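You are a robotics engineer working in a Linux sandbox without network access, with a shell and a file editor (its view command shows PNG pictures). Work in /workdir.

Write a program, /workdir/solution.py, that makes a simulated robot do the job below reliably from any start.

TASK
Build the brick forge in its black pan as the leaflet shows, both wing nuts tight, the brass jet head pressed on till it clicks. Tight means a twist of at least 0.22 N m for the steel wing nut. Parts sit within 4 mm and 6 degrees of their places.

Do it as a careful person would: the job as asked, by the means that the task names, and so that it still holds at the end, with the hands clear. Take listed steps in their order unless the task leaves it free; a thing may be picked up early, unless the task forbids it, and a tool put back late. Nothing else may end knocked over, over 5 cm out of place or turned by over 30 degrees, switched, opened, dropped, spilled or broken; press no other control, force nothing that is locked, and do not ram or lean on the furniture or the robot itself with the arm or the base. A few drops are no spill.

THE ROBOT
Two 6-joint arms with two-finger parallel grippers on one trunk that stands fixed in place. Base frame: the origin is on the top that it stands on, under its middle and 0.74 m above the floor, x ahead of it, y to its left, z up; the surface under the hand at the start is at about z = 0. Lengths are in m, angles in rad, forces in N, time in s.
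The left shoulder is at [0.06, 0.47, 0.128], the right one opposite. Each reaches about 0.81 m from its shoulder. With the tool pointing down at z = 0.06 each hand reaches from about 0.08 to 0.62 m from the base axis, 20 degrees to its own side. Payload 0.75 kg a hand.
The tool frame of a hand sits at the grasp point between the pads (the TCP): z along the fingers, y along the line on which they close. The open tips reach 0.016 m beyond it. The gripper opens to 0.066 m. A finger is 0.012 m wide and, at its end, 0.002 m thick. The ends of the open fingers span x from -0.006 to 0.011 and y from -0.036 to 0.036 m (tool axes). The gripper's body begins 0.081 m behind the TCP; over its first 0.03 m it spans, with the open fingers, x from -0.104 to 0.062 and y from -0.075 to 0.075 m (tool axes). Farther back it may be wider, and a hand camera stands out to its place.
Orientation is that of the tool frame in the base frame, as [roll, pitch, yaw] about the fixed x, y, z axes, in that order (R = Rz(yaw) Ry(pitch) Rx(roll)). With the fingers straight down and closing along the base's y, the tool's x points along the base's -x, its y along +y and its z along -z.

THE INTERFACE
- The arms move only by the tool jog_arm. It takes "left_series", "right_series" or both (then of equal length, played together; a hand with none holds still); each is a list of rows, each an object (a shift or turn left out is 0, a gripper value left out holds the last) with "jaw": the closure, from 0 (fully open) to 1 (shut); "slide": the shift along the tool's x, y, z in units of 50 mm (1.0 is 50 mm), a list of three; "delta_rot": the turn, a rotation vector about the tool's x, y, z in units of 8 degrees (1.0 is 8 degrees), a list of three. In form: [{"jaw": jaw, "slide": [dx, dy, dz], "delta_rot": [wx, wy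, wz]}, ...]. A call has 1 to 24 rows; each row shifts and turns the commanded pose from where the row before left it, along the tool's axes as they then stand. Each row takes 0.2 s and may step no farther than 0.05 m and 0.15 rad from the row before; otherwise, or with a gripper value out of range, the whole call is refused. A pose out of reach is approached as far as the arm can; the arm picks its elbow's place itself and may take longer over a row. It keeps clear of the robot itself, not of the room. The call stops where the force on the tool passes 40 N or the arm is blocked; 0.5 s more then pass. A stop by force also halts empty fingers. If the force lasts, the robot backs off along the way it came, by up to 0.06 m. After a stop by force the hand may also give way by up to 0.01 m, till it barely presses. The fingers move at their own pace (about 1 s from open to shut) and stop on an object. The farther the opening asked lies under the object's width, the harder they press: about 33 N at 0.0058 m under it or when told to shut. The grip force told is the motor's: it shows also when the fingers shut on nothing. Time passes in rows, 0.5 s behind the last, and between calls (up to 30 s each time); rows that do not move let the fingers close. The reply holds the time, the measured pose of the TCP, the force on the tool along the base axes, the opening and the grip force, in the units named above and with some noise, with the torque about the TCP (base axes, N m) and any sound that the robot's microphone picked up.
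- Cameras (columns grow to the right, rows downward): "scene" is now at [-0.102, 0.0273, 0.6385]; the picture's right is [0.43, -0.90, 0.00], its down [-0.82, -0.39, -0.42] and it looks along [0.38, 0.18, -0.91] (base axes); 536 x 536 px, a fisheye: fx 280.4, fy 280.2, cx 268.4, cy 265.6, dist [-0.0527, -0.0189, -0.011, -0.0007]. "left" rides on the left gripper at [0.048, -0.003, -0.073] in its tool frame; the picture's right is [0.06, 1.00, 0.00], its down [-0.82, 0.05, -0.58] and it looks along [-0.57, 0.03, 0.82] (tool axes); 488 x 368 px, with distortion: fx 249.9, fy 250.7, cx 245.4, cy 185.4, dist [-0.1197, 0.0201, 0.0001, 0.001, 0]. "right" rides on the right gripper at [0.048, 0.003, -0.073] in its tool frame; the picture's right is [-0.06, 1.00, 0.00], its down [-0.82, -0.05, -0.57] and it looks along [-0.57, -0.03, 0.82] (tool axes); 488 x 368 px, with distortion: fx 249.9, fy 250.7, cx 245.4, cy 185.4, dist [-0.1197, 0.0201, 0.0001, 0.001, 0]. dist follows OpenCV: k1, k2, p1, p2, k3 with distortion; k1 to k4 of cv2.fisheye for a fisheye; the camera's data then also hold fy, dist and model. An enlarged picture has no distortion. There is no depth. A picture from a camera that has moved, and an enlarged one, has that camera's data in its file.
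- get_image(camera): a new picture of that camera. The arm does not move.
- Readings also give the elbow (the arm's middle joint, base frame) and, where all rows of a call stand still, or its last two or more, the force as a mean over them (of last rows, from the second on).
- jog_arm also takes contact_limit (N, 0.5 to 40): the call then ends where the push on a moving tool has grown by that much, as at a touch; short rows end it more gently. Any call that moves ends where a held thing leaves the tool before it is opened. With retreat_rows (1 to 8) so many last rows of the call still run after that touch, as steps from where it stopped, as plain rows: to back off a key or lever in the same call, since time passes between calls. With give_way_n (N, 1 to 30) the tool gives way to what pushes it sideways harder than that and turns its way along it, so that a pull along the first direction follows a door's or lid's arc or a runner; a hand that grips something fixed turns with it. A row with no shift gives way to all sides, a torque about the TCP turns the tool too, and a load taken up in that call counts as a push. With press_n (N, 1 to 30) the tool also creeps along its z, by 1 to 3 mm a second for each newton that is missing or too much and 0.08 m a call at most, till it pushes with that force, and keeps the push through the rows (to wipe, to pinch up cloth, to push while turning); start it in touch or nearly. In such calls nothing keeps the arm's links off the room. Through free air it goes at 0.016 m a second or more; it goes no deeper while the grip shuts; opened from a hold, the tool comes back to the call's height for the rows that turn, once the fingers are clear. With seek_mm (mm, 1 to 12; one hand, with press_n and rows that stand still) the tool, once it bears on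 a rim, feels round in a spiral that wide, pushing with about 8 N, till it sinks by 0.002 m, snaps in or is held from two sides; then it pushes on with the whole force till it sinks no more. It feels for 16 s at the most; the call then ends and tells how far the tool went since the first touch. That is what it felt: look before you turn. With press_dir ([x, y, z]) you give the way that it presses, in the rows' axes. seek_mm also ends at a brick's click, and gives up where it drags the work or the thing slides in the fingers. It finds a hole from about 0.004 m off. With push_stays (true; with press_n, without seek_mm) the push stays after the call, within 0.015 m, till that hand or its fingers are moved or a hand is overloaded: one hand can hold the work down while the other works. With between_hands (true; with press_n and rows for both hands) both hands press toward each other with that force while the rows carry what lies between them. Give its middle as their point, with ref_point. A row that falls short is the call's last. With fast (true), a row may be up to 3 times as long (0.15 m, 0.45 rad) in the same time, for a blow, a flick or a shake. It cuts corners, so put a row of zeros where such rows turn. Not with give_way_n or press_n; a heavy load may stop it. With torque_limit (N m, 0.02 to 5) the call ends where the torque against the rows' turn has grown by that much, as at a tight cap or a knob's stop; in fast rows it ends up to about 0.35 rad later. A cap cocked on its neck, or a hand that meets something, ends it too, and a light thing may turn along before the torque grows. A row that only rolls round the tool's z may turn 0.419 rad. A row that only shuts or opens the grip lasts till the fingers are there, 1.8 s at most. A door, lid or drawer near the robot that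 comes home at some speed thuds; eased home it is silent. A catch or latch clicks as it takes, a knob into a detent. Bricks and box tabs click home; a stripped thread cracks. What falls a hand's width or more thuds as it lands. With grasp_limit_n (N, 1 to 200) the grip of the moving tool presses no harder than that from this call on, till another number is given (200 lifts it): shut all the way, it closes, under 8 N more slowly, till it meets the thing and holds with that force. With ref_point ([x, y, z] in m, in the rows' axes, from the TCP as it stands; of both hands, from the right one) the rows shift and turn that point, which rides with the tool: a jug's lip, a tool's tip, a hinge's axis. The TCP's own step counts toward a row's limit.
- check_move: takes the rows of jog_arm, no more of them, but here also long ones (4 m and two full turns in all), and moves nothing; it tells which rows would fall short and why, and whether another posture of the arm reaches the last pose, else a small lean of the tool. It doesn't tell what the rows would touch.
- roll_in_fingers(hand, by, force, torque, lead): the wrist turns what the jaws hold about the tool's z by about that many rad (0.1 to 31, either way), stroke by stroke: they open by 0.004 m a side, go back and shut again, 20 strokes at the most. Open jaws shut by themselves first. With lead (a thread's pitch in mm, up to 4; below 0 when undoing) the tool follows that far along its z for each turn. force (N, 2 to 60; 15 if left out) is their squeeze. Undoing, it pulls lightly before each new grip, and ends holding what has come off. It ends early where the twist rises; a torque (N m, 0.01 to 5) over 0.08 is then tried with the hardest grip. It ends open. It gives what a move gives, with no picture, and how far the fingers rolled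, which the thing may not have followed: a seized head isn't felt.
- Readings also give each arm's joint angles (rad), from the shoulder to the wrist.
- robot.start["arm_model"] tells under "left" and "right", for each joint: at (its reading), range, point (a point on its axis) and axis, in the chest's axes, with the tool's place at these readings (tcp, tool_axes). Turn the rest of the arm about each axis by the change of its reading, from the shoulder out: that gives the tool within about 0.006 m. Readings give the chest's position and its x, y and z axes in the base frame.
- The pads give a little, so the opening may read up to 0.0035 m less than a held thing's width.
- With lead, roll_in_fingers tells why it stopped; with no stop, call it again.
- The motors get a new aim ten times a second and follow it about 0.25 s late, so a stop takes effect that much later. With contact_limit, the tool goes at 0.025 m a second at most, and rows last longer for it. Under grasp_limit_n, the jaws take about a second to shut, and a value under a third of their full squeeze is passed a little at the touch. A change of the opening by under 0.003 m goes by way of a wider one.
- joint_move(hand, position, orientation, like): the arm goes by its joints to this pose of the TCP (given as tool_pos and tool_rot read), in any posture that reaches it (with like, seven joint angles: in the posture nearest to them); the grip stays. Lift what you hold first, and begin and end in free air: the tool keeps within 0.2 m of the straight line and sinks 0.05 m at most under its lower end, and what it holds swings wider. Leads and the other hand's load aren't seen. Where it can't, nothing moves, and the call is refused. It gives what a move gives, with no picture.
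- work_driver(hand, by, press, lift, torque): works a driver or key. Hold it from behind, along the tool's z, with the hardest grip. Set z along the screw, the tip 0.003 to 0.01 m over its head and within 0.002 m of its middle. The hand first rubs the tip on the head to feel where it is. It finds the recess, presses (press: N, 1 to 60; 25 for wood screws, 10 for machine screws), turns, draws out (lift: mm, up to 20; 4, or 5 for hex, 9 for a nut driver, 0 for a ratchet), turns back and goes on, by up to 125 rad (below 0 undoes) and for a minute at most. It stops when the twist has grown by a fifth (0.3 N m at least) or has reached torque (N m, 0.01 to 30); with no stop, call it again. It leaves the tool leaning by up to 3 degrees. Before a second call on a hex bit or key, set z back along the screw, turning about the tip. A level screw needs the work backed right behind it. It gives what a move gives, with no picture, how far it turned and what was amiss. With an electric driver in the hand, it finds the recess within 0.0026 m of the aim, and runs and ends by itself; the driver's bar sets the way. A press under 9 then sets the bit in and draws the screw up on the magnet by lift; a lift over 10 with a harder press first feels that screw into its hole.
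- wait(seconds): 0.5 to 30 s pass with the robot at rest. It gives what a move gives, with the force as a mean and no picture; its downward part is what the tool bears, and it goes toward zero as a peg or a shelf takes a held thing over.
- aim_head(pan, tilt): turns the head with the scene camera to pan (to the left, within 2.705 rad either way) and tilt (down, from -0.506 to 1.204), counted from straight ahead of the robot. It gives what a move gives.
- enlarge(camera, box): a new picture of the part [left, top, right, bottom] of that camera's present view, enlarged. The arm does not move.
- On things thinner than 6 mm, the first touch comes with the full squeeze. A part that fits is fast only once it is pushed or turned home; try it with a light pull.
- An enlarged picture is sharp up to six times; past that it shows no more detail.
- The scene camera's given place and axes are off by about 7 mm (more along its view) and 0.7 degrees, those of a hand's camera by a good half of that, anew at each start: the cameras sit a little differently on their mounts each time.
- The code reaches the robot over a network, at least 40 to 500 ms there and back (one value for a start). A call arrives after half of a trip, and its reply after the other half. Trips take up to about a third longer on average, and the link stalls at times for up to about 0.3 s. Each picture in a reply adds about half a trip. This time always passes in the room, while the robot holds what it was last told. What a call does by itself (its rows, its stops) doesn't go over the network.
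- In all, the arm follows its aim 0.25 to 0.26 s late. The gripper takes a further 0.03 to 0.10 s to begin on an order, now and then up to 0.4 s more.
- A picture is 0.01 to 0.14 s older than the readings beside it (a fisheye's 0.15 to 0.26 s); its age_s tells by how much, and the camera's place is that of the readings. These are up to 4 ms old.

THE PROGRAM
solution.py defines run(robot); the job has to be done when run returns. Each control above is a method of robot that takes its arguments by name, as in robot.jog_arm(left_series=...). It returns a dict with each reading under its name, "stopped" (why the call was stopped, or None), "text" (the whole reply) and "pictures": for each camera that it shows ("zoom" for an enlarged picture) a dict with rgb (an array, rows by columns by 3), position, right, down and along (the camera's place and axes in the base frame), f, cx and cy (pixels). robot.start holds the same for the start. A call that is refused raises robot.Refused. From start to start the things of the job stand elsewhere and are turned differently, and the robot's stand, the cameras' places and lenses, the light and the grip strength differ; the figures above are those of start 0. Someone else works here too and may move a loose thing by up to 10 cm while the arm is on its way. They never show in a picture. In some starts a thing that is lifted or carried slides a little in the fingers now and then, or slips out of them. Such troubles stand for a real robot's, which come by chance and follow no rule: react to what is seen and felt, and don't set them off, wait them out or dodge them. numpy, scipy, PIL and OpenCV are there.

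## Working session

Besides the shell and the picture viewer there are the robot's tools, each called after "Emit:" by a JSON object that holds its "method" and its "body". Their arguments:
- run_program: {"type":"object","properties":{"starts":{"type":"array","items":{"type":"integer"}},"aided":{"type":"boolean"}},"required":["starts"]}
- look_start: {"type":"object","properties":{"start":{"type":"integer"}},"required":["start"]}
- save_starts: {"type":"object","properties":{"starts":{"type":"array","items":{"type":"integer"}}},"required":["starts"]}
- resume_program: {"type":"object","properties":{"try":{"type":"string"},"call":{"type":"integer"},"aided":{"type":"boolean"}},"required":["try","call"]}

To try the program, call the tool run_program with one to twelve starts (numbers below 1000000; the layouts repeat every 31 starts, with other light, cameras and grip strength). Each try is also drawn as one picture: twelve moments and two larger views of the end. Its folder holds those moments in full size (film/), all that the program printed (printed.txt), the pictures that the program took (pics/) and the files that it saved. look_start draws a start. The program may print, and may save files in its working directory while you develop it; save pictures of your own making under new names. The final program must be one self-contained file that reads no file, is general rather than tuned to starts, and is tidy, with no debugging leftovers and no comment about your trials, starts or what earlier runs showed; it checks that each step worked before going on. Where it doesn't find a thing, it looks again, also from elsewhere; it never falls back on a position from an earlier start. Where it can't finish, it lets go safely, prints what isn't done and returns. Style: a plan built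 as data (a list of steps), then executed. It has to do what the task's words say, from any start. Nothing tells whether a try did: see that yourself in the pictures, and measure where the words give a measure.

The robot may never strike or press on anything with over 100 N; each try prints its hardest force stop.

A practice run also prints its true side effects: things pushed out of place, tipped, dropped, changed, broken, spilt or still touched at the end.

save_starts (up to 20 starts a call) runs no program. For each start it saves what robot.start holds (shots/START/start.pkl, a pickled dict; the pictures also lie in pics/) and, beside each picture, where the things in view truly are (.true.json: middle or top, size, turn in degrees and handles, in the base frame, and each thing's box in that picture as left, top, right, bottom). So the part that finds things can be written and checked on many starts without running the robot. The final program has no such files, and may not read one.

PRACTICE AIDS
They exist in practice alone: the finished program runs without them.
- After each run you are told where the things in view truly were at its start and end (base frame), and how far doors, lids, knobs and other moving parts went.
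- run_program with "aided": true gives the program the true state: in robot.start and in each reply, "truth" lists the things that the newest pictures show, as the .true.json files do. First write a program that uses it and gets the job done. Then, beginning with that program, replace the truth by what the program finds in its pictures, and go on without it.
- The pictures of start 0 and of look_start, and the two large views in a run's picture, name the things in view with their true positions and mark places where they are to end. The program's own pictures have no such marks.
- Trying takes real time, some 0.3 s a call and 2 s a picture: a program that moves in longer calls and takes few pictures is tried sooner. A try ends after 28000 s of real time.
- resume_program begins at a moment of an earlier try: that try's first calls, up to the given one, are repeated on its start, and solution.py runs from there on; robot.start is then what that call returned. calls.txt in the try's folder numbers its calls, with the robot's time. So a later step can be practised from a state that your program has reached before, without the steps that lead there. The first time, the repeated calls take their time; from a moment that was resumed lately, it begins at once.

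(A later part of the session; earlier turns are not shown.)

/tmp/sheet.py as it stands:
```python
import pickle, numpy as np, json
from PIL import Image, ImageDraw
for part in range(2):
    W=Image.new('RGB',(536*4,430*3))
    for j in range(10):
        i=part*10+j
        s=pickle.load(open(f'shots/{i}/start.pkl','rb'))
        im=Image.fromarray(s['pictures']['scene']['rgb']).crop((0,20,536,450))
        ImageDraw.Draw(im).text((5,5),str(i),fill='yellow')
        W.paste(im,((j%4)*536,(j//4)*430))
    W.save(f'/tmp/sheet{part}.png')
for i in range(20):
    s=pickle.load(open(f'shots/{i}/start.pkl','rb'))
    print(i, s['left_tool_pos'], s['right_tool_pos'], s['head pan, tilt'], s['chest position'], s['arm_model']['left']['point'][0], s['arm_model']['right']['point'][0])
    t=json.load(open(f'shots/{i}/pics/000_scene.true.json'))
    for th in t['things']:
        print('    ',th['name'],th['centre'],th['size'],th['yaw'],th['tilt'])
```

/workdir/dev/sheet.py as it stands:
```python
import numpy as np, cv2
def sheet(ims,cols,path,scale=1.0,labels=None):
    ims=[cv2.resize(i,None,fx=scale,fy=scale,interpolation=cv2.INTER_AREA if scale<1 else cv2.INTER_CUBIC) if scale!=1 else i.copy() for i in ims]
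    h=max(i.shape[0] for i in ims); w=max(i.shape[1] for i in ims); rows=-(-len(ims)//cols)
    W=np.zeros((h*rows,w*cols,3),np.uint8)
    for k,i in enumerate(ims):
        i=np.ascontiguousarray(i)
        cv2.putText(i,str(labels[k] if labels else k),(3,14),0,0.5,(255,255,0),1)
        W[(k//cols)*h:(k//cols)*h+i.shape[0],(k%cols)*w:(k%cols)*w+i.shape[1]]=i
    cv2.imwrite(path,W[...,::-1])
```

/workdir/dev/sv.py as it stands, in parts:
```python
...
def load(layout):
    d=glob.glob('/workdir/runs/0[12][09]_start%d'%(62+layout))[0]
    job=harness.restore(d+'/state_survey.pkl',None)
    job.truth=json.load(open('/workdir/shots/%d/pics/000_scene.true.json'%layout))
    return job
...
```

```bash
cd /workdir; cat src/p7*.py
```

```text
# ---------------------------------------------------------------- looking

HOVER = 0.06
AROUND = np.array([X, Y, Z, -X, -Y, -Z])
PARKED = {side: tool_pose(p + (0.22, 0.04 * np.sign(p[1]), 0.19), np.sign(p[1]) * 0.18) for side, p in SHOULDERS.items()}
# Where a hand searches from: its distance from the shoulder, and its bearing, yaw and lean toward the middle (degrees).
LOOKOUTS = [[(0.52, 28, 85, 20)], [(0.25, 0, 0, 0), (0.44, 10, 70, 0), (0.44, 40, 20, 0), (0.3, 70, 100, 0), (0.2, 40, 160, 0)]]
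SIGHTED = spread(np.array([5, 5, 0.2]), np.array([0.1, 0.1, 6]))
NUDGED = spread(np.array([3, 3, 0.2]), np.array([0.1, 0.1, 3]))
FALLEN, PROPPED = spread(2.5, 2.5), spread(3, 7)
SLIDE = spread(np.array([4, 0.2, 4]), np.array([0.7, 5, 1.0]))
YAWS = {kind: np.arange(*degrees) * DEG for kind, degrees in dict(
    brick=(0, 180, 7.5), fallen=(0, 360, 10), tube=(0, 1), jet=(0, 1), pan=(-30, 31, 5), leaflet=(-30, 31, 3)).items()}


class Eyes:
    """Keeps the belief about the world up to date."""

    def __init__(self, robot):
        self.robot, self.world = robot, World(robot)
        self.arms, self.lens = self.world.arms, robot.start['pictures']['scene']
        self.frames = {side: (0, 0, *np.shape(robot.start['pictures'][side]['rgb'])[1::-1]) for side in self.arms}
        self.placed, self.begun = [], False

    def loose(self):
        return [name for name in self.world.poses if name not in self.placed and name not in self.world.holder]

    def missing(self):
        return [name for name in PARTS if name not in self.world.poses]

    def scene_view(self, points, least=90):
        """An enlarged picture of the scene camera that holds these points."""
        lens, Q = self.lens, apply(inv(self.world.at('scene')), points)
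        angle = np.arctan2(np.hypot(Q[:, 0], Q[:, 1]), Q[:, 2])
        radius = lens['f'] * angle * np.polyval(np.r_[lens['dist'][::-1], 1], angle ** 2)
        pixels = unit(Q[:, :2]) * radius[:, None] + (lens['cx'], lens['cy'])
        middle, half = (pixels.max(0) + pixels.min(0)) / 2, max(np.ptp(pixels, axis=0).max() + 12, least) / 2
        return self.world.picture('scene', np.r_[middle - half, middle + half])

    def table_views(self):
        return [self.scene_view(np.array(list(itertools.product(xs, ys, (0, 0.09)))))
                for xs in ((0.27, 0.68), (-0.04, 0.3)) for ys in ((0.14, 0.59), (-0.25, 0.25), (-0.59, -0.14))]

    def hand_view(self, side):
        return self.world.picture(side, self.frames[side])

    def outline(self, names):
        return np.vstack([apply(self.world.at(name), solid.edges[0]) for name in names for solid in SHAPES[PARTS[name]]])

    def study(self, view, names):
        """Measures the named parts in a view; returns the fits of those that show."""
        fits = {name: self.world.measure(view, name) for name in names}
        return {name: fit for name, fit in fits.items() if fit}

    def weigh(self, name, views):
        """Measures a part in the views, in the order that suits them all best.  Above zero: it is there."""
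        before, results = self.world.belief(), []
        for order in itertools.permutations(views):
            self.world.believe(before)
            fits = [fit for view in order for fit in self.study(view, [name]).values()]
            results.append((sum(fit.count * (fit.share - 0.5) for fit in fits), self.world.belief()))
            if all(fit.share > 0.7 for fit in fits):
                break
        score, belief = max(results, key=lambda row: row[0])
        self.world.believe(belief)
        return score

    def look(self, side, name, also=()):
        """Looks at a part with this hand's camera and the scene camera.  Tells whether it is where expected."""
        views = [self.hand_view(side), self.scene_view(self.outline([name, *also]))]
        for view in views:
            self.study(view, [other for other in self.placed if other != name])
        return self.weigh(name, views) > 0

    def seek(self, side, name, near):
        """Searches for a part near a point."""
        self.world.forget(name)
        self.find([name], [self.hand_view(side), self.scene_view(near + 0.12 * AROUND)])

    def see_lying(self, side, name):
        """Tells apart, from nearby, the ways of lying that look alike from afar."""
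        world, kind, was = self.world, PARTS[name], self.world.at(name)
        views, under = [self.hand_view(side), self.scene_view(self.outline([name]))], ground(kind, was)
        under, before, found = inv(world.at('pan')) @ planar(*under[:2, 3], heading(under), under[2, 3]), world.belief(), []
        for rest, yaw in itertools.product(RESTS[kind][1:], (0, np.pi)):
            world.believe(before)
            world.seat(name, 'pan', under @ turn(Z, yaw) @ rest, FALLEN + level(SIGHTED, rest) / 2)
            same = not yaw and rest is RESTS[kind][attitude(kind, was)]
            near, far = (getattr(world.measure(view, name), 'share', 0) for view in views)
            found.append((near + far + 0.04 * same if near > 0.6 else 0, world.belief()))
        score, belief = max(found, key=lambda row: row[0])
        world.believe(belief if score else before)

    def expect(self, side, name):
        """Looks at a loose part.  If it is not there, it is sought nearby."""
        if not self.look(side, name):
            self.seek(side, name, self.world.at(name)[:3, 3])
            raise Trouble(f'the {name} is not where it should be')

    def vacated(self, names):
        """Those of the named things in whose place the scene camera sees the bare table."""
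        if not names:
            return []
        clues = Clues(self.scene_view(self.outline(names)), self.world.scene('scene', names))
        gone = [name for name in names if clues.vacant(self.world.at(name), PARTS[name])]
        return gone if len(names) == 1 else [name for name in gone if self.vacated([name])]

    def candidates(self, kind, sources):
        """Yields poses at which the colours suggest a thing of this kind, whether it lies askew there, and the source.

        Once the job has begun, a part may also have fallen against or onto other things.
        """
        upset = self.begun and kind in ASKEW
        grounds = [[(self.world.at('pan'), HOLDER[:1])] if 'pan' in self.world.poses else []] + [self.world.part_solids()[1:]] * upset
        terrains = [Terrain(ground, 0) for ground in grounds]
        for number, rest in enumerate(RESTS[kind] + (ASKEW[kind] if upset else [])):
            yaws = YAWS['fallen'] if number else YAWS.get(kind, YAWS['brick'])
            for heaped, terrain in enumerate(terrains):
                found = [(*sighting, clues) for clues in sources for sighting in clues.sightings(kind, rest, terrain, yaws)]
                found = [row for row in found if not heaped or row[1][2, 3] > rest[2, 3] + 0.007]
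                for _, T, clues in sorted(found, key=lambda row: -row[0])[:8]:
                    yield T, heaped or number >= len(RESTS[kind]), clues

    def judge(self, name, T, doubt, clues, sources):
        """How well a thing near T suits the source clues (nearly 2 for a clear sighting), and its pose as seen there."""
        self.world.put(name, T, doubt)
        fit = self.world.measure(clues.view, name, need=np.inf)
        self.world.forget(name)
        if not fit or fit.share < 0.5:
            return 0, T
        seen = T @ twist(fit.motion)
        against = min([other.support(seen, PARTS[name]) for other in sources if other.view.camera != clues.view.camera] + [0])
        return fit.share + clues.support(seen, PARTS[name]) + against, seen

    def sight(self, name, sources, least):
        """Takes the best sighting of a thing that no missing look-alike suits better.  Tells whether there is one."""
        world, kind, best = self.world, PARTS[name], None
        rivals = [other for other in self.missing() if {PARTS[other], kind} == {'wall', 'back'}][:1]
        for T, askew, clues in self.candidates(kind, sources):
            doubt = level(SIGHTED, T) + askew * PROPPED
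            score, seen = self.judge(name, T, doubt, clues, sources)
            if not askew:
                seen = planar(*seen[:2, 3], heading(seen @ inv(T)), T[2, 3]) @ pose(T[:3, :3])
            if score - 0.1 * askew > least and all(self.judge(other, seen @ shift(x), doubt, clues, sources)[0] < score
                                                   for other in rivals for x in (-0.012, 0.012)):
                least, best = score - 0.1 * askew, (seen, doubt, clues.view)
            if least > 1.8:
                break
        if best:
            world.put(name, *best[:2])
            world.measure(best[2], name)
            for clues in sources:
                clues.view.T = world.at(clues.view.camera)
                clues.add(world.at(name), SHAPES[kind])
        return bool(best)

    def find(self, names, views, least=1.28):
        """Searches the views for things whose place is not known.  What is found may make others easier to see."""
        for view in views:
            view.T = self.world.at(view.camera)
        sources = [Clues(view, self.world.scene(view.camera)) for view in views] if names else []
        queue, unseen = list(names), []
        while queue:
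            name = queue.pop(0)
            if self.sight(name, sources, 1.0 if name == 'leaflet' else least):
                queue, unseen = queue + unseen, []
            else:
                unseen.append(name)


# ---------------------------------------------------------------- moving

class Mover(Eyes):
    """Moves the hands, with what they hold, by the belief about the world."""

    def obstacles(self, but=()):
        return self.world.part_solids(but) + ([(self.world.at('pan'), SHED)] if 'pan' in self.world.poses else [])

    def held(self, side):
        return [name for name, holder in self.world.holder.items() if holder == side]

    def carried_points(self, side):
        return np.vstack([finger_points(self.arms[side].opening), PALM_SKIN]
                         + [apply(self.world.poses[name], SKINS[PARTS[name]]) for name in self.held(side)])

    def follow(self, side, Ts, free=True):
        """Leads the tool through the poses Ts.  Where the robot's guard bars the way, the hand goes back as it came."""
        arm = self.arms[side]
        qs = np.vstack([arm.q, self.world.joints(side, Ts)])
        stopped = arm.follow(qs[1:], free)
        if stopped == SHORT and free:
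            arm.follow(qs[np.abs(qs - arm.q).max(1).argmin()::-1])
        if stopped:
            raise Trouble(f'the {side} arm was {stopped}')

    def move(self, side, goal, step, free=True):
        self.follow(side, line(self.world.tool(side), eased(side, goal), step), free)

    def travel(self, side, goal):
        """Takes the hand, and what it holds, over and around everything to the tool pose goal."""
        arm = self.arms[side]
        arm.sync()
        if not within_reach(side, self.world.tool(side)):
            arm.follow([arm.q.clip(LIMITS[0] + 0.08, LIMITS[1] - 0.08)])
        held, start = self.held(side), self.world.tool(side)
        obstacles = self.obstacles(held) + self.world.hand_solids(OTHER[side])
        for room in MARGINS:
            found = list(routes(side, start, eased(side, goal), self.carried_points(side), Terrain(obstacles, 0.8 * room), room,
                                cruise=0.15 if room > 0.02 and not held else 0))
            if found:
                break
        else:
            raise Trouble(f'no way for the {side} hand')
        up, across, down = found[-1]
        stride = 1 if held else int(room / 0.01)
        for leg in (up, across[::-stride][::-1], down):
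            if np.abs(leg[-1] - self.world.tool(side)).max() > 0.004 or len(leg) > 2:
                self.follow(side, leg)
                arm.sync()

    def park(self, side):
        if np.linalg.norm(self.world.tool(side)[:3, 3] - PARKED[side][:3, 3]) > 0.06:
            self.travel(side, PARKED[side])

    def foot(self, side):
        """Points in the tool's frame that matter most when the hand goes down: the held part's foot, or the fingertips."""
        for name in self.held(side):
            x, y, _ = SHAPES[PARTS[name]][0].half
            return apply(self.world.poses[name], [(a * x, b * y, 0) for a in (-0.8, 0.8) for b in (-0.8, 0.8)])
        return np.array([(x, y, 0.01) for x in (-0.02, 0.02) for y in (-0.02, 0.02)])

    def miss(self, side, goal):
        """How far the foot is from its place at the tool pose goal; height counts less."""
        foot = self.foot(side)
        return np.linalg.norm((apply(goal, foot) - apply(self.world.tool(side), foot)) * (1, 1, 0.3), axis=1).max()

    def nudge(self, side, goal, free=True):
        """A short move of the foot toward goal with the least travel of the joints, sparing the sticky shoulder."""
        arm, T, frames = self.arms[side], self.world.tool(side), self.world.links(side)[0]
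        here, there = apply(T, self.foot(side)), apply(goal, self.foot(side))
        weights = np.r_[np.tile((0.5, 0.5, 0.3), 4), np.full(3, 0.06)]
        A = weights[:, None] * np.vstack([screws(frames, p)[:3] for p in here] + [screws(frames, 0 * Z)[3:]])
        b = weights * np.r_[(there - here).ravel(), rotvec(goal[:3, :3] @ T[:3, :3].T)]
        damping = np.full(6, 0.02 ** 2)
        change = np.linalg.solve(A.T @ A + np.diag(damping), A.T @ b)
        if -0.3 * DEG < change[1] * arm.way[1] < 0 or change[1] < 0 and arm.overloaded():
            damping[1] = 1e3
            change = np.linalg.solve(A.T @ A + np.diag(damping), A.T @ b)
        rows = int(np.abs(there - here).max() / 0.003) + 1
        stopped = arm.follow(np.linspace(arm.q, arm.q + change, rows + 1)[1:], free)
        if stopped:
            raise Trouble(f'the {side} arm was {stopped}')

    def bring(self, side, goal, tolerance, tries=8):
        """Moves the tool straight to goal and corrects it until the foot is there."""
        goal = eased(side, goal)
        if np.abs(goal - self.world.tool(side)).max() > 0.012:
            self.move(side, goal, 0.01)
        for _ in range(tries):
            if self.miss(side, goal) < tolerance:
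                return
            self.nudge(side, goal)

    def look_from(self, side, p, yaw, lean=0.0):
        """A picture of the hand's camera from high over the table, or None where the hand cannot get there."""
        self.park(OTHER[side])
        goal = tool_pose(p, yaw, lean)
        if not within_reach(side, goal) or clearance(goal[None], self.carried_points(side), self.obstacles())[0] < 0.025:
            return None
        self.travel(side, goal)
        return self.hand_view(side)

    def calibrate(self, side):
        """Learns the errors of an arm and its camera from looks at the pan."""
        centre = self.world.at('pan')[:3, 3]
        bearing = np.arctan2(*(centre - SHOULDERS[side])[1::-1])
        for swing, lean in ((-70, 0), (0, 15), (70, 0)):
            yaw = bearing + swing * DEG
< truncated lines 279-505 >
...in()]
            ends = np.array(moves) @ hold(roll.clip(-10 * DEG, 10 * DEG))
            costs = costs.min() + self.rate(side, source @ ends, OPEN, obstacles)
            drags += [(cost + np.abs(untwist(move)) @ (3, 3, 0, 0, 0, 0.2), move, Drag(0, name, side, OPEN, hold(roll), end))
                      for cost, move, end in zip(costs, moves, ends) if np.isfinite(cost)]
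        return cheapest(drag._replace(cost=1 + cost + self.access(name, source @ move, obstacles), path=line(drag.tool, drag.path, 0.004))
                        for cost, move, drag in sorted(drags, key=lambda row: row[0])[:60])

    def preliminary(self, step, name):
        """The Task or Drag that has to come first where the step cannot be done, or not well, with the part as it lies."""
        source, obstacles = self.world.at(name), self.obstacles([name])

        def onward(T):
            if attitude(step.kind, T):
                return self.access(name, T, obstacles, righting=True) + 1
            return getattr(self.choose(step, name, T), 'cost', np.inf) + 0.3

        access, fallen = self.access(name, source, obstacles), attitude(step.kind, source)
        tasks = [self.haul(name)] if access > 2 and not fallen else []
        if np.isfinite(access):
            return cheapest(tasks + [fallen and self.detour(name, onward, righting=True) or self.detour(name, onward)])
        return cheapest(tasks + [self.aside(other) for other in self.loose() if other != name and PARTS[other] in KINDS
                                 and np.isfinite(self.access(name, source, self.obstacles([name, other])))])

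    def fetch(self, step):
        """Picks up a part for the step.  First it may be dragged, set down elsewhere or righted, or a neighbour be moved."""
        for rounds in range(7):
            names = [name for name in self.loose() if PARTS[name] == step.kind]
            direct = cheapest(self.choose(step, name, self.world.at(name)) for name in names)
            if direct and (rounds or direct.cost < 1.6):
                return self.pick(direct)
            task = cheapest([direct] + [self.preliminary(step, name) for name in names])
            if not task:
                break
            if task is direct:
                return self.pick(direct)
            if isinstance(task, Drag):
                self.drag(task)
            else:
                self.set_down(self.pick(task))
        raise Trouble(f'no {step.kind} can be reached' if names else f'no {step.kind} is in sight')

    def unsteadiness(self, name, T):
        """The doubt about a part that was last seen at T: it may lie askew unless it rests on the bare table."""
        kind = PARTS[name]
        under, propped = ground(kind, T), clearance(T[None], SKINS[kind], [(self.world.at('pan'), HOLDER)])[0] < 0.005
        return PROPPED if propped or under[2, 3] > 0.005 or tilt(under) > 3 * DEG else FALLEN if attitude(kind, T) else NUDGED

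    def reach_for(self, task):
        """Brings the open fingers around a part, by sight."""
        world, name, side = self.world, task.name, task.side
        planned = world.at(name) @ task.tool
        self.park(OTHER[side])
        self.arms[side].grip(task.opening)
        self.travel(side, planned @ shift(z=-HOVER))
        world.loosen(name, self.unsteadiness(name, world.at(name)))
        self.expect(side, name)
        if attitude(PARTS[name], world.at(name)) and name != 'door':
            self.see_lying(side, name)
        if np.abs(apply(planned, PALM_SKIN) - apply(world.at(name) @ task.tool, PALM_SKIN)).max() > 0.025:
            raise Trouble(f'the {name} lies otherwise than it seemed from afar')
        for other in self.vacated([other for other in self.loose() if other != name]):
            raise Trouble(f'the {other} has been moved')
        for back, tolerance in ((0.035, 0.0015), (0, 0.001)):
            self.bring(side, world.at(name) @ task.tool @ shift(z=-back), tolerance)
            fit = self.study(self.hand_view(side), [name]).get(name)
            if not fit or fit.share < 0.55:
                self.expect(side, name)

    def drag(self, task):
        name, side, arm = task.name, task.side, self.arms[task.side]
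        self.reach_for(task)
        path = self.world.at(name) @ task.path
        self.world.forget(name)
        arm.grip(0)
        self.follow(side, eased(side, path), free=False)
        arm.unload()
        arm.grip(OPEN)
        self.move(side, self.world.tool(side) @ shift(z=-HOVER), 0.008)
        self.seek(side, name, path[-1, :3, 3])

    def pick(self, task):
        self.tried.append(task)
        self.widths[task.name] = task.grip.width
        self.reach_for(task)
        self.close_on(task)
        self.slide_out(task)
        self.arms[task.side].load = KINDS[PARTS[task.name]].mass
        self.move(task.side, shift(z=0.015) @ self.world.tool(task.side), 0.005)
        self.check_hold(task)
        return task

    def slide_out(self, task):
        """Draws a gripped part along the table until nothing is over it."""
        for beyond in (0.004, 0.01, 0.016, 0.022):
            source, tool = self.world.at(task.name), self.world.tool(task.side)
            way = (self.drawn_out(task.name, source) - source)[:3, 3]
            if not way.any():
                return
            for T in line(tool, pose(p=way + beyond * unit(way)) @ tool, 0.008):
                self.follow(task.side, eased(task.side, T[None]), free=False)
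                if np.linalg.norm(self.arms[task.side].force[:2]) > WEDGED:
                    raise Trouble(f'the {task.name} is wedged under the pan')
            self.check_hold(task)
        raise Trouble(f'the {task.name} does not come out from under the pan')

    def close_on(self, task):
        world, name, arm = self.world, task.name, self.arms[task.side]
        arm.grip(0)
        arm.rest()
        if not self.grips(name, task.side):
            world.forget(name)
            raise Trouble(f'the fingers did not close on the {name}')
        world.hand_over(name, task.side)
        pads = inv(task.grip.rest) @ shift(z=task.grip.height - PAD)
        world.poses[name] = world.poses[name] @ pads @ turn(X, task.grip.roll) @ inv(pads)
        world.loosen(name, spread(1.2, 1 + 10 * abs(task.grip.roll)))

    def grips(self, name, side):
        return -0.005 < self.arms[side].opening - self.widths[name] < 0.003

    def check_hold(self, task, also=()):
        """Measures anew how the part sits between the pads."""
        name, unchanged, A = task.name, self.world.belief(), adjoint(inv(self.world.poses[task.name]))
        for doubt in (A @ SLIDE @ A.T + spread(0, 3 * Z) * KINDS[PARTS[name]].round, spread(0.3, 0.3)):
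            self.world.loosen(name, doubt)
            if self.grips(name, task.side) and self.look(task.side, name, also):
                return
            self.world.believe(unchanged)
        raise Trouble(f'the {name} does not sit in the hand as it did')

    def see_in_hand(self, name, side):
        """Finds out how a part sits between the pads if it has slid or swung far."""
        world, held = self.world, self.world.poses[name]
        views = [self.hand_view(side), self.scene_view(apply(world.tool(side), 0.1 * AROUND))]

        def score(T):
            world.poses[name] = T
            near, far = (world.measure(view, name, need=np.inf) for view in views)
            return sum(fit.count * (fit.share - 0.5) for fit in (near, far) if fit) - 20 * (not near)

        least, A = max(score(held), 0) + 10, adjoint(inv(held))
        world.loosen(name, A @ SLIDE @ A.T)
        Ts = [turn(Y, angle) @ pose(p=-slid * held[:3, 2]) @ held for angle in np.arange(-72, 73, 12) * DEG for slid in (0, 0.01)]
        scores = [score(T) for T in Ts]
        world.poses[name] = Ts[np.argmax(scores)] if max(scores) > least else held
        for view in views if max(scores) > least else ():
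            self.study(view, [name])

    def tool_for(self, task, by=np.eye(4)):
        """The tool pose that has the held part at its place, moved by a motion in the frame of its base."""
        return self.world.at(task.base) @ by @ task.place @ inv(self.world.poses[task.name])

    def offset(self, task):
        """The shift of the part's middle from its place, and the turn, in the axes of the place."""
        middle = shift(*SHAPES[PARTS[task.name]][0].middle)
        error = untwist(inv(self.world.at(task.base) @ task.place @ middle) @ self.world.at(task.name) @ middle)
        return error[:3], error[3:] * (1, 1, KINDS[PARTS[task.name]].symmetry == 2)

    def lower(self, task, press=0.002):
        """Carries the held part over its place, lines it up and lets it down until it bears or clicks.

        A part that lands on a rim is lined up again where it stands, and after that with other aims.
        """
        side, arm = task.side, self.arms[task.side]
        self.travel(side, self.tool_for(task, task.lead))
        self.check_hold(task, ['pan'])
        self.bring(side, self.tool_for(task, task.lead), 0.002)
        arm.clicked = False
        for aim in AIMS:
            height = task.touch + 0.004
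            self.bring(side, self.tool_for(task, shift(z=height + 0.006)), 0.001)
            if not self.look(side, task.name, ['pan']):
                self.check_hold(task, ['pan'])
            for _ in range(2):
                self.bring(side, self.tool_for(task, shift(*aim, height)), 0.0006)
                self.move(side, self.tool_for(task, shift(*aim, -press)), 0.003, free=False)
                if self.offset(task)[0][2] > 0.0015 and not arm.clicked:
                    self.move(side, self.tool_for(task, shift(*aim, -press - 0.003)), 0.003, free=False)
                    self.check_hold(task, ['pan'])
                height = self.offset(task)[0][2]
                if height < 0.0025 or arm.clicked:
                    return
        raise Trouble(f'the {task.name} does not go down into its place')

    def let_go(self, name, side, opening):
        self.world.hand_over(name, None)
        self.arms[side].unload()
        self.arms[side].grip(opening)

    def release(self, name, side):
        self.let_go(name, side, self.widths[name] + 0.008)
        self.arms[side].rest()
        self.world.loosen(name, spread(2, 2))
        self.move(side, self.world.tool(side) @ shift(z=-0.05), 0.008)

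    def set_down(self, task):
        """Puts a held part on a spot of the table."""
        self.travel(task.side, self.tool_for(task, task.lead))
        self.check_hold(task)
        self.bring(task.side, self.tool_for(task, shift(z=0.005)), 0.002)
        self.move(task.side, self.tool_for(task, shift(z=-0.003)), 0.002, free=False)
        self.release(task.name, task.side)
        self.world.seat(task.name, task.base, task.spot, self.unsteadiness(task.name, self.world.at(task.base) @ task.spot))
        self.expect(task.side, task.name)

    def sits(self, task):
        shifted, turned = self.offset(task)
        return np.linalg.norm(shifted[:2]) < 0.0037 and shifted[2] < 0.003 and np.linalg.norm(turned) < 5 * DEG

    def confirm(self, task):
        """Looks whether the part that was let go sits in its place."""
        if not self.look(task.side, task.name, ['pan']) or not self.sits(task):
            raise Trouble(f'the {task.name} is not seen in its place')

    def arrived(self, step):
        """The Task of the part last handled if the scene camera sees it in the step's place, or None."""
        world, task = self.world, self.tried[-1]
        if PARTS[task.name] != step.kind:
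            return None
        goal, guesses = world.at(step.base) @ step.place, []
        if task.name in world.poses:
            if np.linalg.norm((world.at(task.name) - goal)[:3, 3]) > 0.04:
                return None
            guesses = [inv(world.at(step.base)) @ world.at(task.name)]
        view = self.scene_view(np.vstack([self.outline(['pan']), apply(goal, SKINS[step.kind])]))
        self.study(view, self.placed)
        before, found = world.belief(), []
        for guess in guesses + list(step.place @ turn(Z, np.arange(0, 360, 40 if step.kind == 'nut' else 180) * DEG)):
            world.believe(before)
            world.seat(task.name, step.base, guess, PROPPED)
            found.append((getattr(world.measure(view, task.name), 'share', 0), world.belief()))
        share, belief = max(found, key=lambda row: row[0])
        world.believe(belief if share > 0.65 else before)
        if share > 0.65:
            yaw = heading(inv(goal) @ world.at(task.name))
            task = task._replace(base=step.base, place=step.place @ turn(Z, yaw if step.kind == 'nut' else yaw - wrap(yaw, np.pi)))
            return task if self.sits(task) and (step.kind != 'jet' or self.arms[task.side].clicked) else None
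        return None

    def recover(self):
        """After a trouble: frees the hands safely and looks again."""
        for side, arm in self.arms.items():
            arm.rest()
            for name in self.held(side):
                if name in self.placed:
                    self.let_go(name, side, OPEN)
                elif self.grips(name, side):
                    self.put_away(name, side)
                else:
                    self.world.forget(name)
                    arm.load = 0
            if np.linalg.norm(self.world.tool(side)[:3, 3] - PARKED[side][:3, 3]) > 0.06:
                arm.grip(min(arm.opening + 0.008, OPEN))
                back = eased(side, self.world.tool(side) @ shift(z=-0.04))
                if within_reach(side, back):
                    arm.follow(self.world.joints(side, line(self.world.tool(side), back, 0.008)))
        self.survey()

    def put_away(self, name, side):
        """Sets a held part down: straight down if it is just over the table, else on the nearest spot that suits the hand."""
        self.see_in_hand(name, side)
        kind, now, tool = PARTS[name], self.world.at(name), inv(self.world.poses[name])
        height = apply(now, SKINS[kind])[:, 2].min()
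        goal = shift(z=-height) @ now @ tool
        if height > 0.02:
            rest = RESTS[kind][attitude(kind, now)]
            lean = unit(np.cross(now[2, :3], rest[2, :3])) * np.arccos(min(now[2, :3] @ rest[2, :3], 1))
            for share, T, yaw in itertools.product((0, 0.5, 1), self.spots(name, rest, now[:3, 3], 80), (0, np.pi)):
                goal = pose(p=T[:3, 3] * (1, 1, 0)) @ turn(Z, yaw) @ lying(kind, pose(T[:3, :3] @ rot(share * lean))) @ tool
                if self.rate(side, np.array([goal, shift(z=0.02) @ goal]), self.widths[name] + 0.02, self.obstacles([name])).max() < 0.5:
                    break
            else:
                raise Trouble(f'no room for the {name}')
            self.travel(side, shift(z=0.02) @ goal)
            self.bring(side, shift(z=0.005) @ goal, 0.002)
        self.move(side, shift(z=-0.003) @ goal, 0.002, free=False)
        self.release(name, side)
        self.world.forget(name)
```

```bash
cd /workdir; sed -n 235,312p runs/043_start203/calls.txt | tr '\n' ';'; ls runs/043_start203 runs/043_start203/film; ls runs/043_start203/pics | tail -70 | grep png | tr '\n' ' '
```

```text
235 320.4 s jog_arm;236 324.7 s jog_arm;237 325.9 s jog_arm;238 326.1 s enlarge;239 326.5 s enlarge;240 328.2 s jog_arm;241 329.5 s jog_arm;242 330.5 s jog_arm;243 331.4 s jog_arm;244 332.4 s jog_arm;245 333.4 s jog_arm;246 333.6 s enlarge;247 333.9 s enlarge;248 335.6 s jog_arm;249 336.6 s jog_arm;250 337.6 s jog_arm;251 338.5 s jog_arm;252 339.5 s jog_arm;253 340.4 s jog_arm;254 341.4 s jog_arm;255 343.5 s jog_arm;256 345.3 s jog_arm;257 345.5 s enlarge;258 345.9 s enlarge;259 347.5 s jog_arm;260 348.4 s jog_arm;261 349.4 s jog_arm;262 350.6 s jog_arm;263 351.7 s jog_arm;264 352.9 s jog_arm;265 353.8 s jog_arm;266 354.8 s jog_arm;267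 356.5 s jog_arm;268 358.3 s jog_arm;269 358.5 s enlarge;270 358.9 s enlarge;271 360.7 s jog_arm;272 362.1 s jog_arm;273 363.0 s jog_arm;274 364.0 s jog_arm;275 364.9 s jog_arm;276 365.9 s jog_arm;277 366.1 s enlarge;278 366.5 s enlarge;279 368.2 s jog_arm;280 369.3 s jog_arm;281 370.3 s jog_arm;282 371.2 s jog_arm;283 372.5 s jog_arm;284 374.8 s jog_arm;285 377.2 s jog_arm;286 377.4 s enlarge;287 377.8 s enlarge;288 379.6 s jog_arm;289 380.6 s jog_arm;290 381.5 s jog_arm;291 382.5 s jog_arm;292 383.6 s jog_arm;293 384.5 s jog_arm;294 385.4 s jog_arm;295 386.4 s jog_arm;296 387.6 s jog_arm;297 389.5 s jog_arm;298 392.4 s jog_arm;299 392.6 s enlarge;300 393.0 s enlarge;301 395.0 s jog_arm;302 396.3 s jog_arm;303 397.4 s jog_arm;304 398.3 s jog_arm;305 399.3 s jog_arm;306 400.3 s jog_arm;307 400.5 s enlarge;308 400.9 s enlarge;309 401.4 s enlarge;310 401.8 s enlarge;311 403.4 s jog_arm;312 404.3 s jog_arm;runs/043_start203:
calls.txt
film
film.png
pics
printed.txt
solution.py

runs/043_start203/film:
00_0s.png
01_35s.png
02_64s.png
03_90s.png
04_114s.png
05_143s.png
06_171s.png
07_215s.png
08_269s.png
09_338s.png
10_421s.png
11_505s.png
265_zoom.png 271_zoom.png 272_zoom.png 279_zoom.png 280_zoom.png 291_zoom.png 292_zoom.png 304_zoom.png 305_zoom.png 312_zoom.png 313_zoom.png 322_zoom.png 323_zoom.png 335_zoom.png 336_zoom.png 344_zoom.png 345_zoom.png 346_zoom.png 347_zoom.png 352_zoom.png 353_zoom.png 362_zoom.png 363_zoom.png 369_zoom.png 370_zoom.png 377_zoom.png 378_zoom.png 384_zoom.png 385_zoom.png 392_zoom.png 393_zoom.png 399_zoom.png 400_zoom.png 408_zoom.png 409_zoom.png 
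```

```bash
cd /workdir; sed -n 275,510p src/p7*.py
```

```text
        centre = self.world.at('pan')[:3, 3]
        bearing = np.arctan2(*(centre - SHOULDERS[side])[1::-1])
        for swing, lean in ((-70, 0), (0, 15), (70, 0)):
            yaw = bearing + swing * DEG
            view = self.look_from(side, centre - rot(bearing * Z) @ X * 0.09 - rot(yaw * Z) @ X * 0.07 + 0.2 * Z, yaw, lean * DEG)
            if view:
                self.study(view, self.placed)

    def survey(self, **options):
        """Looks over the whole table, with the hands out of the way, for whatever is missing or has moved."""
        for side in self.arms:
            self.park(side)
        for name in self.vacated(self.loose()):
            self.world.forget(name)
        if self.missing():
            views = self.table_views()
            self.find([name for name in self.missing() if name == 'pan'], views)
            self.find(self.missing(), views, **options)

    def search(self):
        """Looks for what is still missing with the hands' cameras; at last, a doubtful sighting has to do."""
        for lookouts in LOOKOUTS:
            for side, shoulder in SHOULDERS.items():
                for distance, bearing, yaw, lean in lookouts:
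                    inward = -np.sign(shoulder[1]) * DEG
                    p = shoulder * (1, 1, 0) + rot(inward * bearing * Z) @ X * distance + 0.21 * Z
                    view = self.look_from(side, p, inward * yaw, lean * DEG) if self.missing() else None
                    if view:
                        self.study(view, self.placed)
                        self.find(self.missing(), [view])
        if self.missing():
            self.survey(least=1.05)


# ---------------------------------------------------------------- picking and setting down

# The pads take a part that lies in the pose rest across the y there, with the TCP at this height and at one of these
# shifts along x.  A fallen part is then turned about that y into its rest with the number righted.
# Where the hand comes aslant, by the angle roll about that x, the part tips to suit the pads.
Grip = namedtuple('Grip', 'width height shifts rest righted roll', defaults=((0,), np.eye(4), None, 0))
# Mass, whether the part is round where it is gripped, the number of turns that leave it the same, and its grips.
Kind = namedtuple('Kind', 'mass round symmetry grips')
KINDS = dict(
    tile=Kind(0.39, False, 2, [Grip(0.052, 0.026)]),
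    back=Kind(0.3, False, 2, [Grip(0.032, 0.075)]),
    wall=Kind(0.35, False, 2, [Grip(0.032, 0.075, (0, -0.008, -0.016))]),
    door=Kind(0.25, False, 2, [Grip(0.032, 0.06, (0, -0.02)), Grip(0.032, 0.045, (0,), RESTS['door'][1], 0),
                               Grip(0.055, 0.023, (0,), RESTS['door'][2], 1)]),
    roof=Kind(0.6, True, 2, [Grip(0.0284, 0.049)]),
    nut=Kind(0.03, False, 2, [Grip(2 * HUB_R, 0.0195), Grip(0.047, 0.028, (0,), turn(Z, np.pi / 2))]
             + [Grip(0.047, 0, (0,), shift(-0.011) @ rest, righted) for rest, righted in zip(RESTS['nut'][1:], (0, 0, 1))]
             + [Grip(0.0045, 0.029, (0,), shift(wing), None, roll * DEG) for wing in (-0.0185, 0.0185) for roll in (0, -16, 16)]),
    tube=Kind(0.1, True, 12, [Grip(0.021, 0.097), Grip(0.021, 0.119), Grip(0.021, 0.0145, (0,), shift(-0.03) @ RESTS['tube'][1], 0)]),
    jet=Kind(0.1, True, 12, [Grip(0.03, 0.024), Grip(0.03, 0.04), Grip(0.03, 0.015, (0,), RESTS['jet'][1], 0)]))
LEANS = np.array([0, 10, 20, 27, 34, 41, 48, -15, -27, -34]) * DEG
TIPPING = np.array([34, 41, 48, 55, -34, -41, -48, -55]) * DEG
ROLLS = np.arange(-35, 36, 5) * DEG     # of a hand that takes a brick aslant, about the brick's length
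PAD = 0.01          # how far beyond the TCP the pads take a low part
WEDGED = 22         # N of pull that no loose part withstands
AIMS = (0, 0), (0, 0.002), (0, -0.002), (0.002, 0), (-0.002, 0)     # tried in turn where a part meets a rim

# A part of this kind goes to the pose place in the frame of the part base.  It comes by way of lead @ place,
# and would first meet a rim at the height touch over its place.  The hand may lean by the angles leans.
Step = namedtuple('Step', 'title action kind base place lead touch leans grip', defaults=(None,) * 5 + (LEANS, 0))
# One way to do a step: the part, the hand, its opening and its pose in the part's frame.  The place is one of
# the poses that look the same as the step's own, spot.
Task = namedtuple('Task', 'cost name side opening tool base place lead touch spot grip')
# A part is slid over the table: the hand takes it at the pose tool and follows the path, both in the frame of the part as it lay.
Drag = namedtuple('Drag', 'cost name side opening tool path')


def cheapest(tasks):
    return min((task for task in tasks if task and np.isfinite(task.cost)), key=lambda task: task.cost, default=None)


class Job(Mover):
    """Picks parts up and sets them down."""

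    def __init__(self, robot):
        super().__init__(robot)
        self.done, self.tried = [], []      # the tasks of the steps done, and those begun for the present one
        self.turned = {}                    # how far each nut has been turned on its rod
        self.widths = {}                    # of each part between the pads, as it was last picked up

    def grasps(self, step):
        """Tool poses in the part's frame and their costs, which are infinite where the hand would end in the table."""
        spec, grip = KINDS[step.kind], KINDS[step.kind].grips[step.grip]
        yaws, tools, costs = np.arange(0, 360, 30 if spec.round and grip.righted is None else 180) * DEG, [], []
        ends = inv(self.world.at('pan')) @ self.world.at(step.base) @ step.place @ turn(Z, np.array([0, np.pi]))
        for yaw, lean, dx in itertools.product(yaws, step.leans, grip.shifts):
            height = max(grip.height, 0.001 - apply(tool_pose(0 * Z, 0, lean), FINGER_SKINS[1])[:, 2].min())
            aslant = shift(z=height - PAD) @ turn(X, grip.roll) @ shift(z=PAD)
            tools.append(inv(grip.rest) @ aslant @ turn(Z, yaw) @ tool_pose(dx * np.sign(lean) * X, 0, lean))
            cost = abs(lean) + (lean < 0) * 0.5 + (lean > 0.8) * 0.2 - 15 * dx + 0.3 * bool(step.grip) + 2 * abs(grip.roll)
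            costs.append(cost if over_table(ends @ tools[-1], grip.width).any() else np.inf)
        return np.array(tools), np.array(costs)

    def rate(self, side, Ts, opening, obstacles):
        """Cost of standing at each tool pose: it grows near obstacles and limits, and is infinite at them."""
        q, cost = backward(side, Ts), np.full(len(Ts), np.inf)
        k = np.flatnonzero(within_reach(side, Ts) & over_table(Ts, opening, 0.005))
        if len(k):
            gap = np.minimum(clearance(Ts[k], finger_points(opening), obstacles, 0.01),
                             clearance(Ts[k], PALM_SKIN, obstacles, 0.016) - 0.006)
            cost[k] = (np.where(gap < 0.001, np.inf, np.maximum(0.01 - gap, 0) * 150)
                       + np.maximum(0.75 - q[k, 2], 0) * 3 + np.maximum(np.abs(q[k, 5]) - 2.5, 0))
        return cost

    def drawn_out(self, name, source):
        """Where a part at source has to be slid to before it can be lifted: out from under the pan's plate."""
        plate, points = (self.world.at('pan'), SHAPES['pan'][:1]), SKINS[PARTS[name]]
        low = points[apply(source, points)[:, 2] < FLOOR_Z - 0.001]
        over = Terrain([plate], 0.006)
        if apply(source, points)[:, 2].min() > 0.012 or Terrain([plate], 0.003).headroom(source, low) > -0.003:
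            return source
        others = [(T, [solid for solid in solids if solid is not plate[1][0]]) for T, solids in self.obstacles([name])]
        best = np.inf, source
        for angle in np.arange(0, 360, 15) * DEG:
            Ts = pose(p=np.outer(np.arange(1, 26) * 0.004, rot(angle * Z) @ X)) @ source
            clear = np.flatnonzero(over.headroom(Ts, low) > -0.003)
            if len(clear):
                gap = clearance(Ts[:clear[0] + 1], points, others, 0.01)
                best = min(best, (0.004 * clear[0] - 4 * gap.min() - 4 * gap[-1], Ts[clear[0]]), key=lambda row: row[0])
        return best[1]

    def taking(self, step, name, source, obstacles):
        """For each hand, the cost of each grasp of the part at the pose source, and the opening to come with."""
        (tools, costs), free, found = self.grasps(step), self.drawn_out(name, source), {}
        openings = np.minimum(KINDS[step.kind].grips[step.grip].width + np.array([0.02, 0.008]), OPEN)
        for side in self.arms:
            stops = [source @ tools, eased(side, source @ tools @ shift(z=-HOVER))] + [free @ tools] * (free is not source)
            rates = np.max([[self.rate(side, Ts, opening, obstacles) for opening in openings] for Ts in stops], 0) + [[0], [0.5]]
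            rates += strain(side, backward(side, free @ tools), KINDS[step.kind].mass)
            again = sum(np.abs(tools - old.tool).max((1, 2)) < 0.2 for old in self.tried if (old.name, old.side) == (name, side))
            found[side] = costs + rates.min(0) + 0.25 * again, openings[rates.argmin(0)]
        return found

    def table_steps(self, name, source, righting=False):
        """For each grip that suits a part at the pose source, a Step that sets it down at the origin, as it lay or righted."""
        kind, number = PARTS[name], attitude(PARTS[name], source)
        return [Step('', None, kind, 'pan', RESTS[kind][grip.righted if righting else number], shift(z=0.02), 0.0,
                     TIPPING if righting else LEANS, k)
                for k, grip in enumerate(KINDS[kind].grips) if attitude(kind, grip.rest) == number]

    def access(self, name, source, obstacles, righting=False):
        """Cost of the easiest grasp of the part at the pose source."""
        return min((costs.min() for step in self.table_steps(name, source, righting)
                    for costs, _ in self.taking(step, name, source, obstacles).values()), default=np.inf)

    def barred(self, side, T):
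        """Whether the robot would not let the hand come to the tool pose T, so near to its own body."""
        if clearance(T[None], np.vstack([finger_points(OPEN), PALM_SKIN]), [(np.eye(4), TRUNK)], 0.06)[0] > 0.05:
            return False
        self.park(OTHER[side])
        Ts = np.array([eased(side, T @ shift(z=-HOVER)), T, *(pose(p=0.006 * AROUND[[0, 1, 3, 4]]) @ T)])
        return self.arms[side].barred(backward(side, PARKED[side]), self.world.joints(side, Ts))

    def choose(self, step, name, source):
        """The best Task that takes the part from the pose source to the step's place, or None."""
        spec, base, tools, tasks = KINDS[step.kind], self.world.at(step.base), self.grasps(step)[0], []
        obstacles, free, grip = self.obstacles([name]), self.drawn_out(name, source), spec.grips[step.grip]
        for side, (costs, openings) in self.taking(step, name, source, obstacles).items():
            k = np.flatnonzero(np.isfinite(costs))
            for i in range(spec.symmetry if len(k) else 0):
                place = step.place @ turn(Z, 2 * np.pi * i / spec.symmetry)
                there, before = base @ place @ tools[k], eased(side, base @ step.lead @ place @ tools[k])
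                total = costs[k] + strain(side, backward(side, there), spec.mass) + np.max(
                    [self.rate(side, Ts, grip.width + 0.008, obstacles) for Ts in (there, before, eased(side, there @ shift(z=-0.04)))], 0)
                tasks += [Task(cost, name, side, openings[j], tools[j], step.base, place, step.lead, step.touch, step.place, grip)
                          for cost, j in zip(total, k) if np.isfinite(cost)]
        terrain = Terrain(obstacles, 0.8 * MARGINS[-1]) if tasks else None
        for task in sorted(tasks, key=lambda task: task.cost)[:12]:
            hand = np.vstack([finger_points(task.opening), PALM_SKIN])
            trips = ((free @ task.tool, eased(task.side, base @ task.lead @ task.place @ task.tool),
                      np.vstack([finger_points(grip.width), PALM_SKIN, apply(inv(task.tool), SKINS[step.kind])])),
                     (PARKED[task.side], eased(task.side, source @ task.tool @ shift(z=-HOVER)), hand))
            if all(any(routes(task.side, *trip, terrain, MARGINS[-1])) for trip in trips) \
                    and not any(self.barred(task.side, T @ task.tool) for T in (source, base @ task.place)):
                return task
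        return None

    def spots(self, name, rest, near, count):
        """Poses for a part in the attitude rest on roomy spots of the table, those near the given point first."""
        kind, pan = PARTS[name], self.world.at('pan')
        grid = np.mgrid[0.11:0.56:0.03, -0.36:0.37:0.03, 0:np.pi * (2 if attitude(kind, rest) else 1):np.pi / 4].reshape(3, -1).T
        Ts = pose(rot(grid[:, 2:] * Z), grid * (1, 1, 0)) @ rest
        room = clearance(Ts, SKINS[kind][::3], self.obstacles([name]) + [(pan @ shift(z=-0.02), SHAPES['pan'][:1])], 0.05)
        cost, found = np.where(room > 0.015, np.linalg.norm(grid[:, :2] - near[:2], axis=1) - 4 * room, np.inf), []
        while len(found) < count and np.isfinite(cost.min()):
            k = cost.argmin()
            found.append(Ts[k])
            cost += np.where(np.arange(len(grid)) == k, np.inf, 0.05 * (np.abs(grid - grid[k]).max(1) < 0.07))
        return found

    def detour(self, name, onward, righting=False):
        """The best Task that sets the part down elsewhere on the table; its cost includes onward(its new pose)."""
        source, obstacles, best = self.world.at(name), self.obstacles([name]), []
        for step in self.table_steps(name, source, righting):
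            tasks, middles = [], [self.spots(name, step.place, np.array([0.2, 0.2 * p[1]]), 16) for p in SHOULDERS.values()]
            if np.isfinite(min(costs.min() for costs, _ in self.taking(step, name, source, obstacles).values())):
                for T in itertools.chain(*zip(*middles)):
                    cost = onward(T)
                    task = self.choose(step._replace(place=inv(self.world.at('pan')) @ T), name, source) if np.isfinite(cost) else None
                    tasks += [task._replace(cost=task.cost + cost)] if task else []
                    if len(tasks) == 6:
                        break
            best += tasks
        return cheapest(best)

    def aside(self, name, ghosts=()):
        """The Task that takes a part to where it is easy to pick up again and leaves the ghosts room, or None."""
        obstacles = self.obstacles([name]) + list(ghosts)
        return self.detour(name, lambda T: self.access(name, T, obstacles))

    def holds(self, name, side, tools, obstacles):
        """Cost of bringing the wide open hand to a part at each of these poses in its frame."""
        Ts = self.world.at(name) @ tools
        return np.maximum(self.rate(side, Ts, OPEN, obstacles), self.rate(side, eased(side, Ts @ shift(z=-HOVER)), OPEN, obstacles))

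    def haul(self, name):
        """The best Drag that brings a far part within easy reach.  Taken aslant, the part tips to suit the pads."""
        kind, source, obstacles, drags = PARTS[name], self.world.at(name), self.obstacles([name]), []
        moves = np.array([planar(*(distance * rot(angle * Z)[:2, 0]), yaw) for distance in (0.03, 0.05, 0.07, 0.1)
                          for angle in np.arange(0, 360, 22.5) * DEG for yaw in np.arange(-40, 41, 20) * DEG])
        moves = [move for move in moves if clearance(line(source, source @ move), SKINS[kind][::3], obstacles, 0.01).min() > 0.008]
        for side, yaw, lean in itertools.product(self.arms if moves else (), (0, np.pi), np.array([0, 20, -20]) * DEG):
            def hold(roll):
                return shift(z=KINDS[kind].grips[0].height - 0.003) @ turn(X, roll) @ tool_pose(0 * Z, yaw, lean)

            costs = self.holds(name, side, hold(ROLLS), self.obstacles()) + 2 * np.abs(ROLLS) + abs(lean)
            roll = ROLLS[costs.argmin()]
            ends = np.array(moves) @ hold(roll.clip(-10 * DEG, 10 * DEG))
            costs = costs.min() + self.rate(side, source @ ends, OPEN, obstacles)
            drags += [(cost + np.abs(untwist(move)) @ (3, 3, 0, 0, 0, 0.2), move, Drag(0, name, side, OPEN, hold(roll), end))
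                      for cost, move, end in zip(costs, moves, ends) if np.isfinite(cost)]
        return cheapest(drag._replace(cost=1 + cost + self.access(name, source @ move, obstacles), path=line(drag.tool, drag.path, 0.004))
```

```bash
cd /workdir; cat dev/vs.py; python - <<'E'
import json,glob,numpy as np
np.set_printoptions(precision=3,suppress=True)
for f in sorted(glob.glob('runs/043_start203/pics/*.json'))[-50:]:
    d=json.load(open(f))
    if d['position'][2]<0.6: print(f[-14:],np.array(d['position']),np.array(d['along']),np.array(d['right']))
E
```

```text
import sys,glob,cv2
sys.path.insert(0,'/workdir/dev')
from sheet import sheet
run=sys.argv[1]; sel=sys.argv[2:]
d=min(glob.glob('/workdir/runs/%s*'%run),key=len)
fs=sorted(glob.glob(d+'/v*.jpg'))
if sel and ':' in sel[0]:
    a,b=sel[0].split(':'); fs=[f for f in fs if int(a or 0)<=int(f[-8:-4])<=int(b or 9999)]
elif sel: fs=[d+'/v%04d.jpg'%int(s) for s in sel]
cols=min(len(fs),2 if len(fs)<=4 else 3 if len(fs)<=9 else 4)
sheet([cv2.imread(f)[...,::-1] for f in fs],cols,'/tmp/a.png',min(1,1700/cols/1072),[f[-8:-4] for f in fs])
/206_zoom.json [0.011 0.126 0.125] [ 0.743  0.394 -0.541] [-0.502  0.863 -0.061]
/210_zoom.json [0.011 0.127 0.139] [ 0.749  0.388 -0.536] [-0.492  0.869 -0.059]
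/217_zoom.json [0.27  0.089 0.194] [ 0.854 -0.003 -0.521] [0.008 1.    0.007]
/225_zoom.json [0.278 0.089 0.18 ] [ 0.879 -0.005 -0.476] [0.016 1.    0.018]
/242_zoom.json [0.259 0.089 0.199] [ 0.88   0.002 -0.475] [0.002 1.    0.009]
/254_zoom.json [ 0.491 -0.328  0.108] [-0.691  0.719 -0.078] [-0.723 -0.688  0.061]
/258_zoom.json [ 0.476 -0.316  0.09 ] [-0.692  0.718 -0.079] [-0.722 -0.688  0.07 ]
/260_zoom.json [ 0.455 -0.301  0.066] [-0.686  0.724 -0.075] [-0.728 -0.682  0.073]
/264_zoom.json [ 0.453 -0.301  0.077] [-0.688  0.722 -0.073] [-0.725 -0.684  0.076]
/271_zoom.json [ 0.342 -0.023  0.216] [ 0.588  0.804 -0.094] [-0.784  0.594  0.181]
/279_zoom.json [ 0.342 -0.025  0.204] [ 0.587  0.804 -0.097] [-0.784  0.595  0.177]
/291_zoom.json [ 0.344 -0.024  0.184] [ 0.581  0.81  -0.077] [-0.794  0.585  0.167]
/304_zoom.json [ 0.346 -0.024  0.174] [0.61  0.792 0.029] [-0.783  0.597  0.176]
/312_zoom.json [ 0.339 -0.026  0.184] [0.656 0.745 0.121] [-0.749  0.621  0.232]
/322_zoom.json [ 0.341 -0.019  0.171] [0.663 0.732 0.157] [-0.744  0.624  0.238]
/335_zoom.json [ 0.338 -0.017  0.168] [0.684 0.707 0.177] [-0.727  0.645  0.235]
/344_zoom.json [ 0.334 -0.021  0.18 ] [0.692 0.699 0.182] [-0.722  0.657  0.218]
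/346_zoom.json [ 0.334 -0.021  0.181] [0.691 0.7   0.184] [-0.723  0.656  0.217]
/352_zoom.json [ 0.333 -0.021  0.176] [0.686 0.708 0.169] [-0.727  0.652  0.216]
/362_zoom.json [0.483 0.009 0.199] [0.808 0.586 0.054] [-0.588  0.801  0.115]
/369_zoom.json [0.478 0.011 0.167] [ 0.838  0.545 -0.043] [-0.535  0.834  0.134]
/377_zoom.json [0.474 0.011 0.167] [ 0.886  0.443 -0.134] [-0.421  0.892  0.165]
/384_zoom.json [0.461 0.005 0.185] [ 0.927  0.325 -0.186] [-0.306  0.944  0.123]
/392_zoom.json [0.442 0.016 0.168] [ 0.972  0.11  -0.207] [-0.08   0.986  0.146]
/399_zoom.json [0.438 0.006 0.198] [ 0.971  0.062 -0.229] [-0.037  0.993  0.112]
/408_zoom.json [0.441 0.    0.178] [ 0.967  0.006 -0.255] [0.016 0.997 0.083]
```

```bash
cd /workdir; cat > dev/ps.py <<'E'
import sys,glob,cv2
sys.path.insert(0,'/workdir/dev')
import numpy as np
run=sys.argv[1]; sel=sys.argv[2:]
d=min(glob.glob('/workdir/runs/%s*'%run),key=len)
fs=sorted(glob.glob(d+'/pics/*.png'),key=lambda f:int(f.split('/')[-1].split('_')[0]))
num=lambda f:int(f.split('/')[-1].split('_')[0])
if ':' in sel[0]:
    a,b=sel[0].split(':'); fs=[f for f in fs if int(a or 0)<=num(f)<=int(b or 9999)]
else: fs=[f for f in fs if str(num(f)) in sel]
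cols=min(len(fs),2 if len(fs)<=4 else 3 if len(fs)<=9 else 4 if len(fs)<=16 else 6)
w=1680//cols; h=int(w*.8)
rows=(len(fs)+cols-1)//cols
S=np.zeros((rows*h,cols*w,3),np.uint8)
for i,f in enumerate(fs):
    im=cv2.imread(f); s=min(w/im.shape[1],h/im.shape[0]); im=cv2.resize(im,None,fx=s,fy=s,interpolation=cv2.INTER_AREA)[:h,:w]
    cv2.putText(im,str(num(f)),(4,18),0,.6,(0,255,255),2)
    S[i//cols*h:i//cols*h+im.shape[0],i%cols*w:i%cols*w+im.shape[1]]=im
cv2.imwrite('/tmp/a.png',S); print(len(fs))
E
python dev/ps.py 043_start203 271:353
```

```text
20
```

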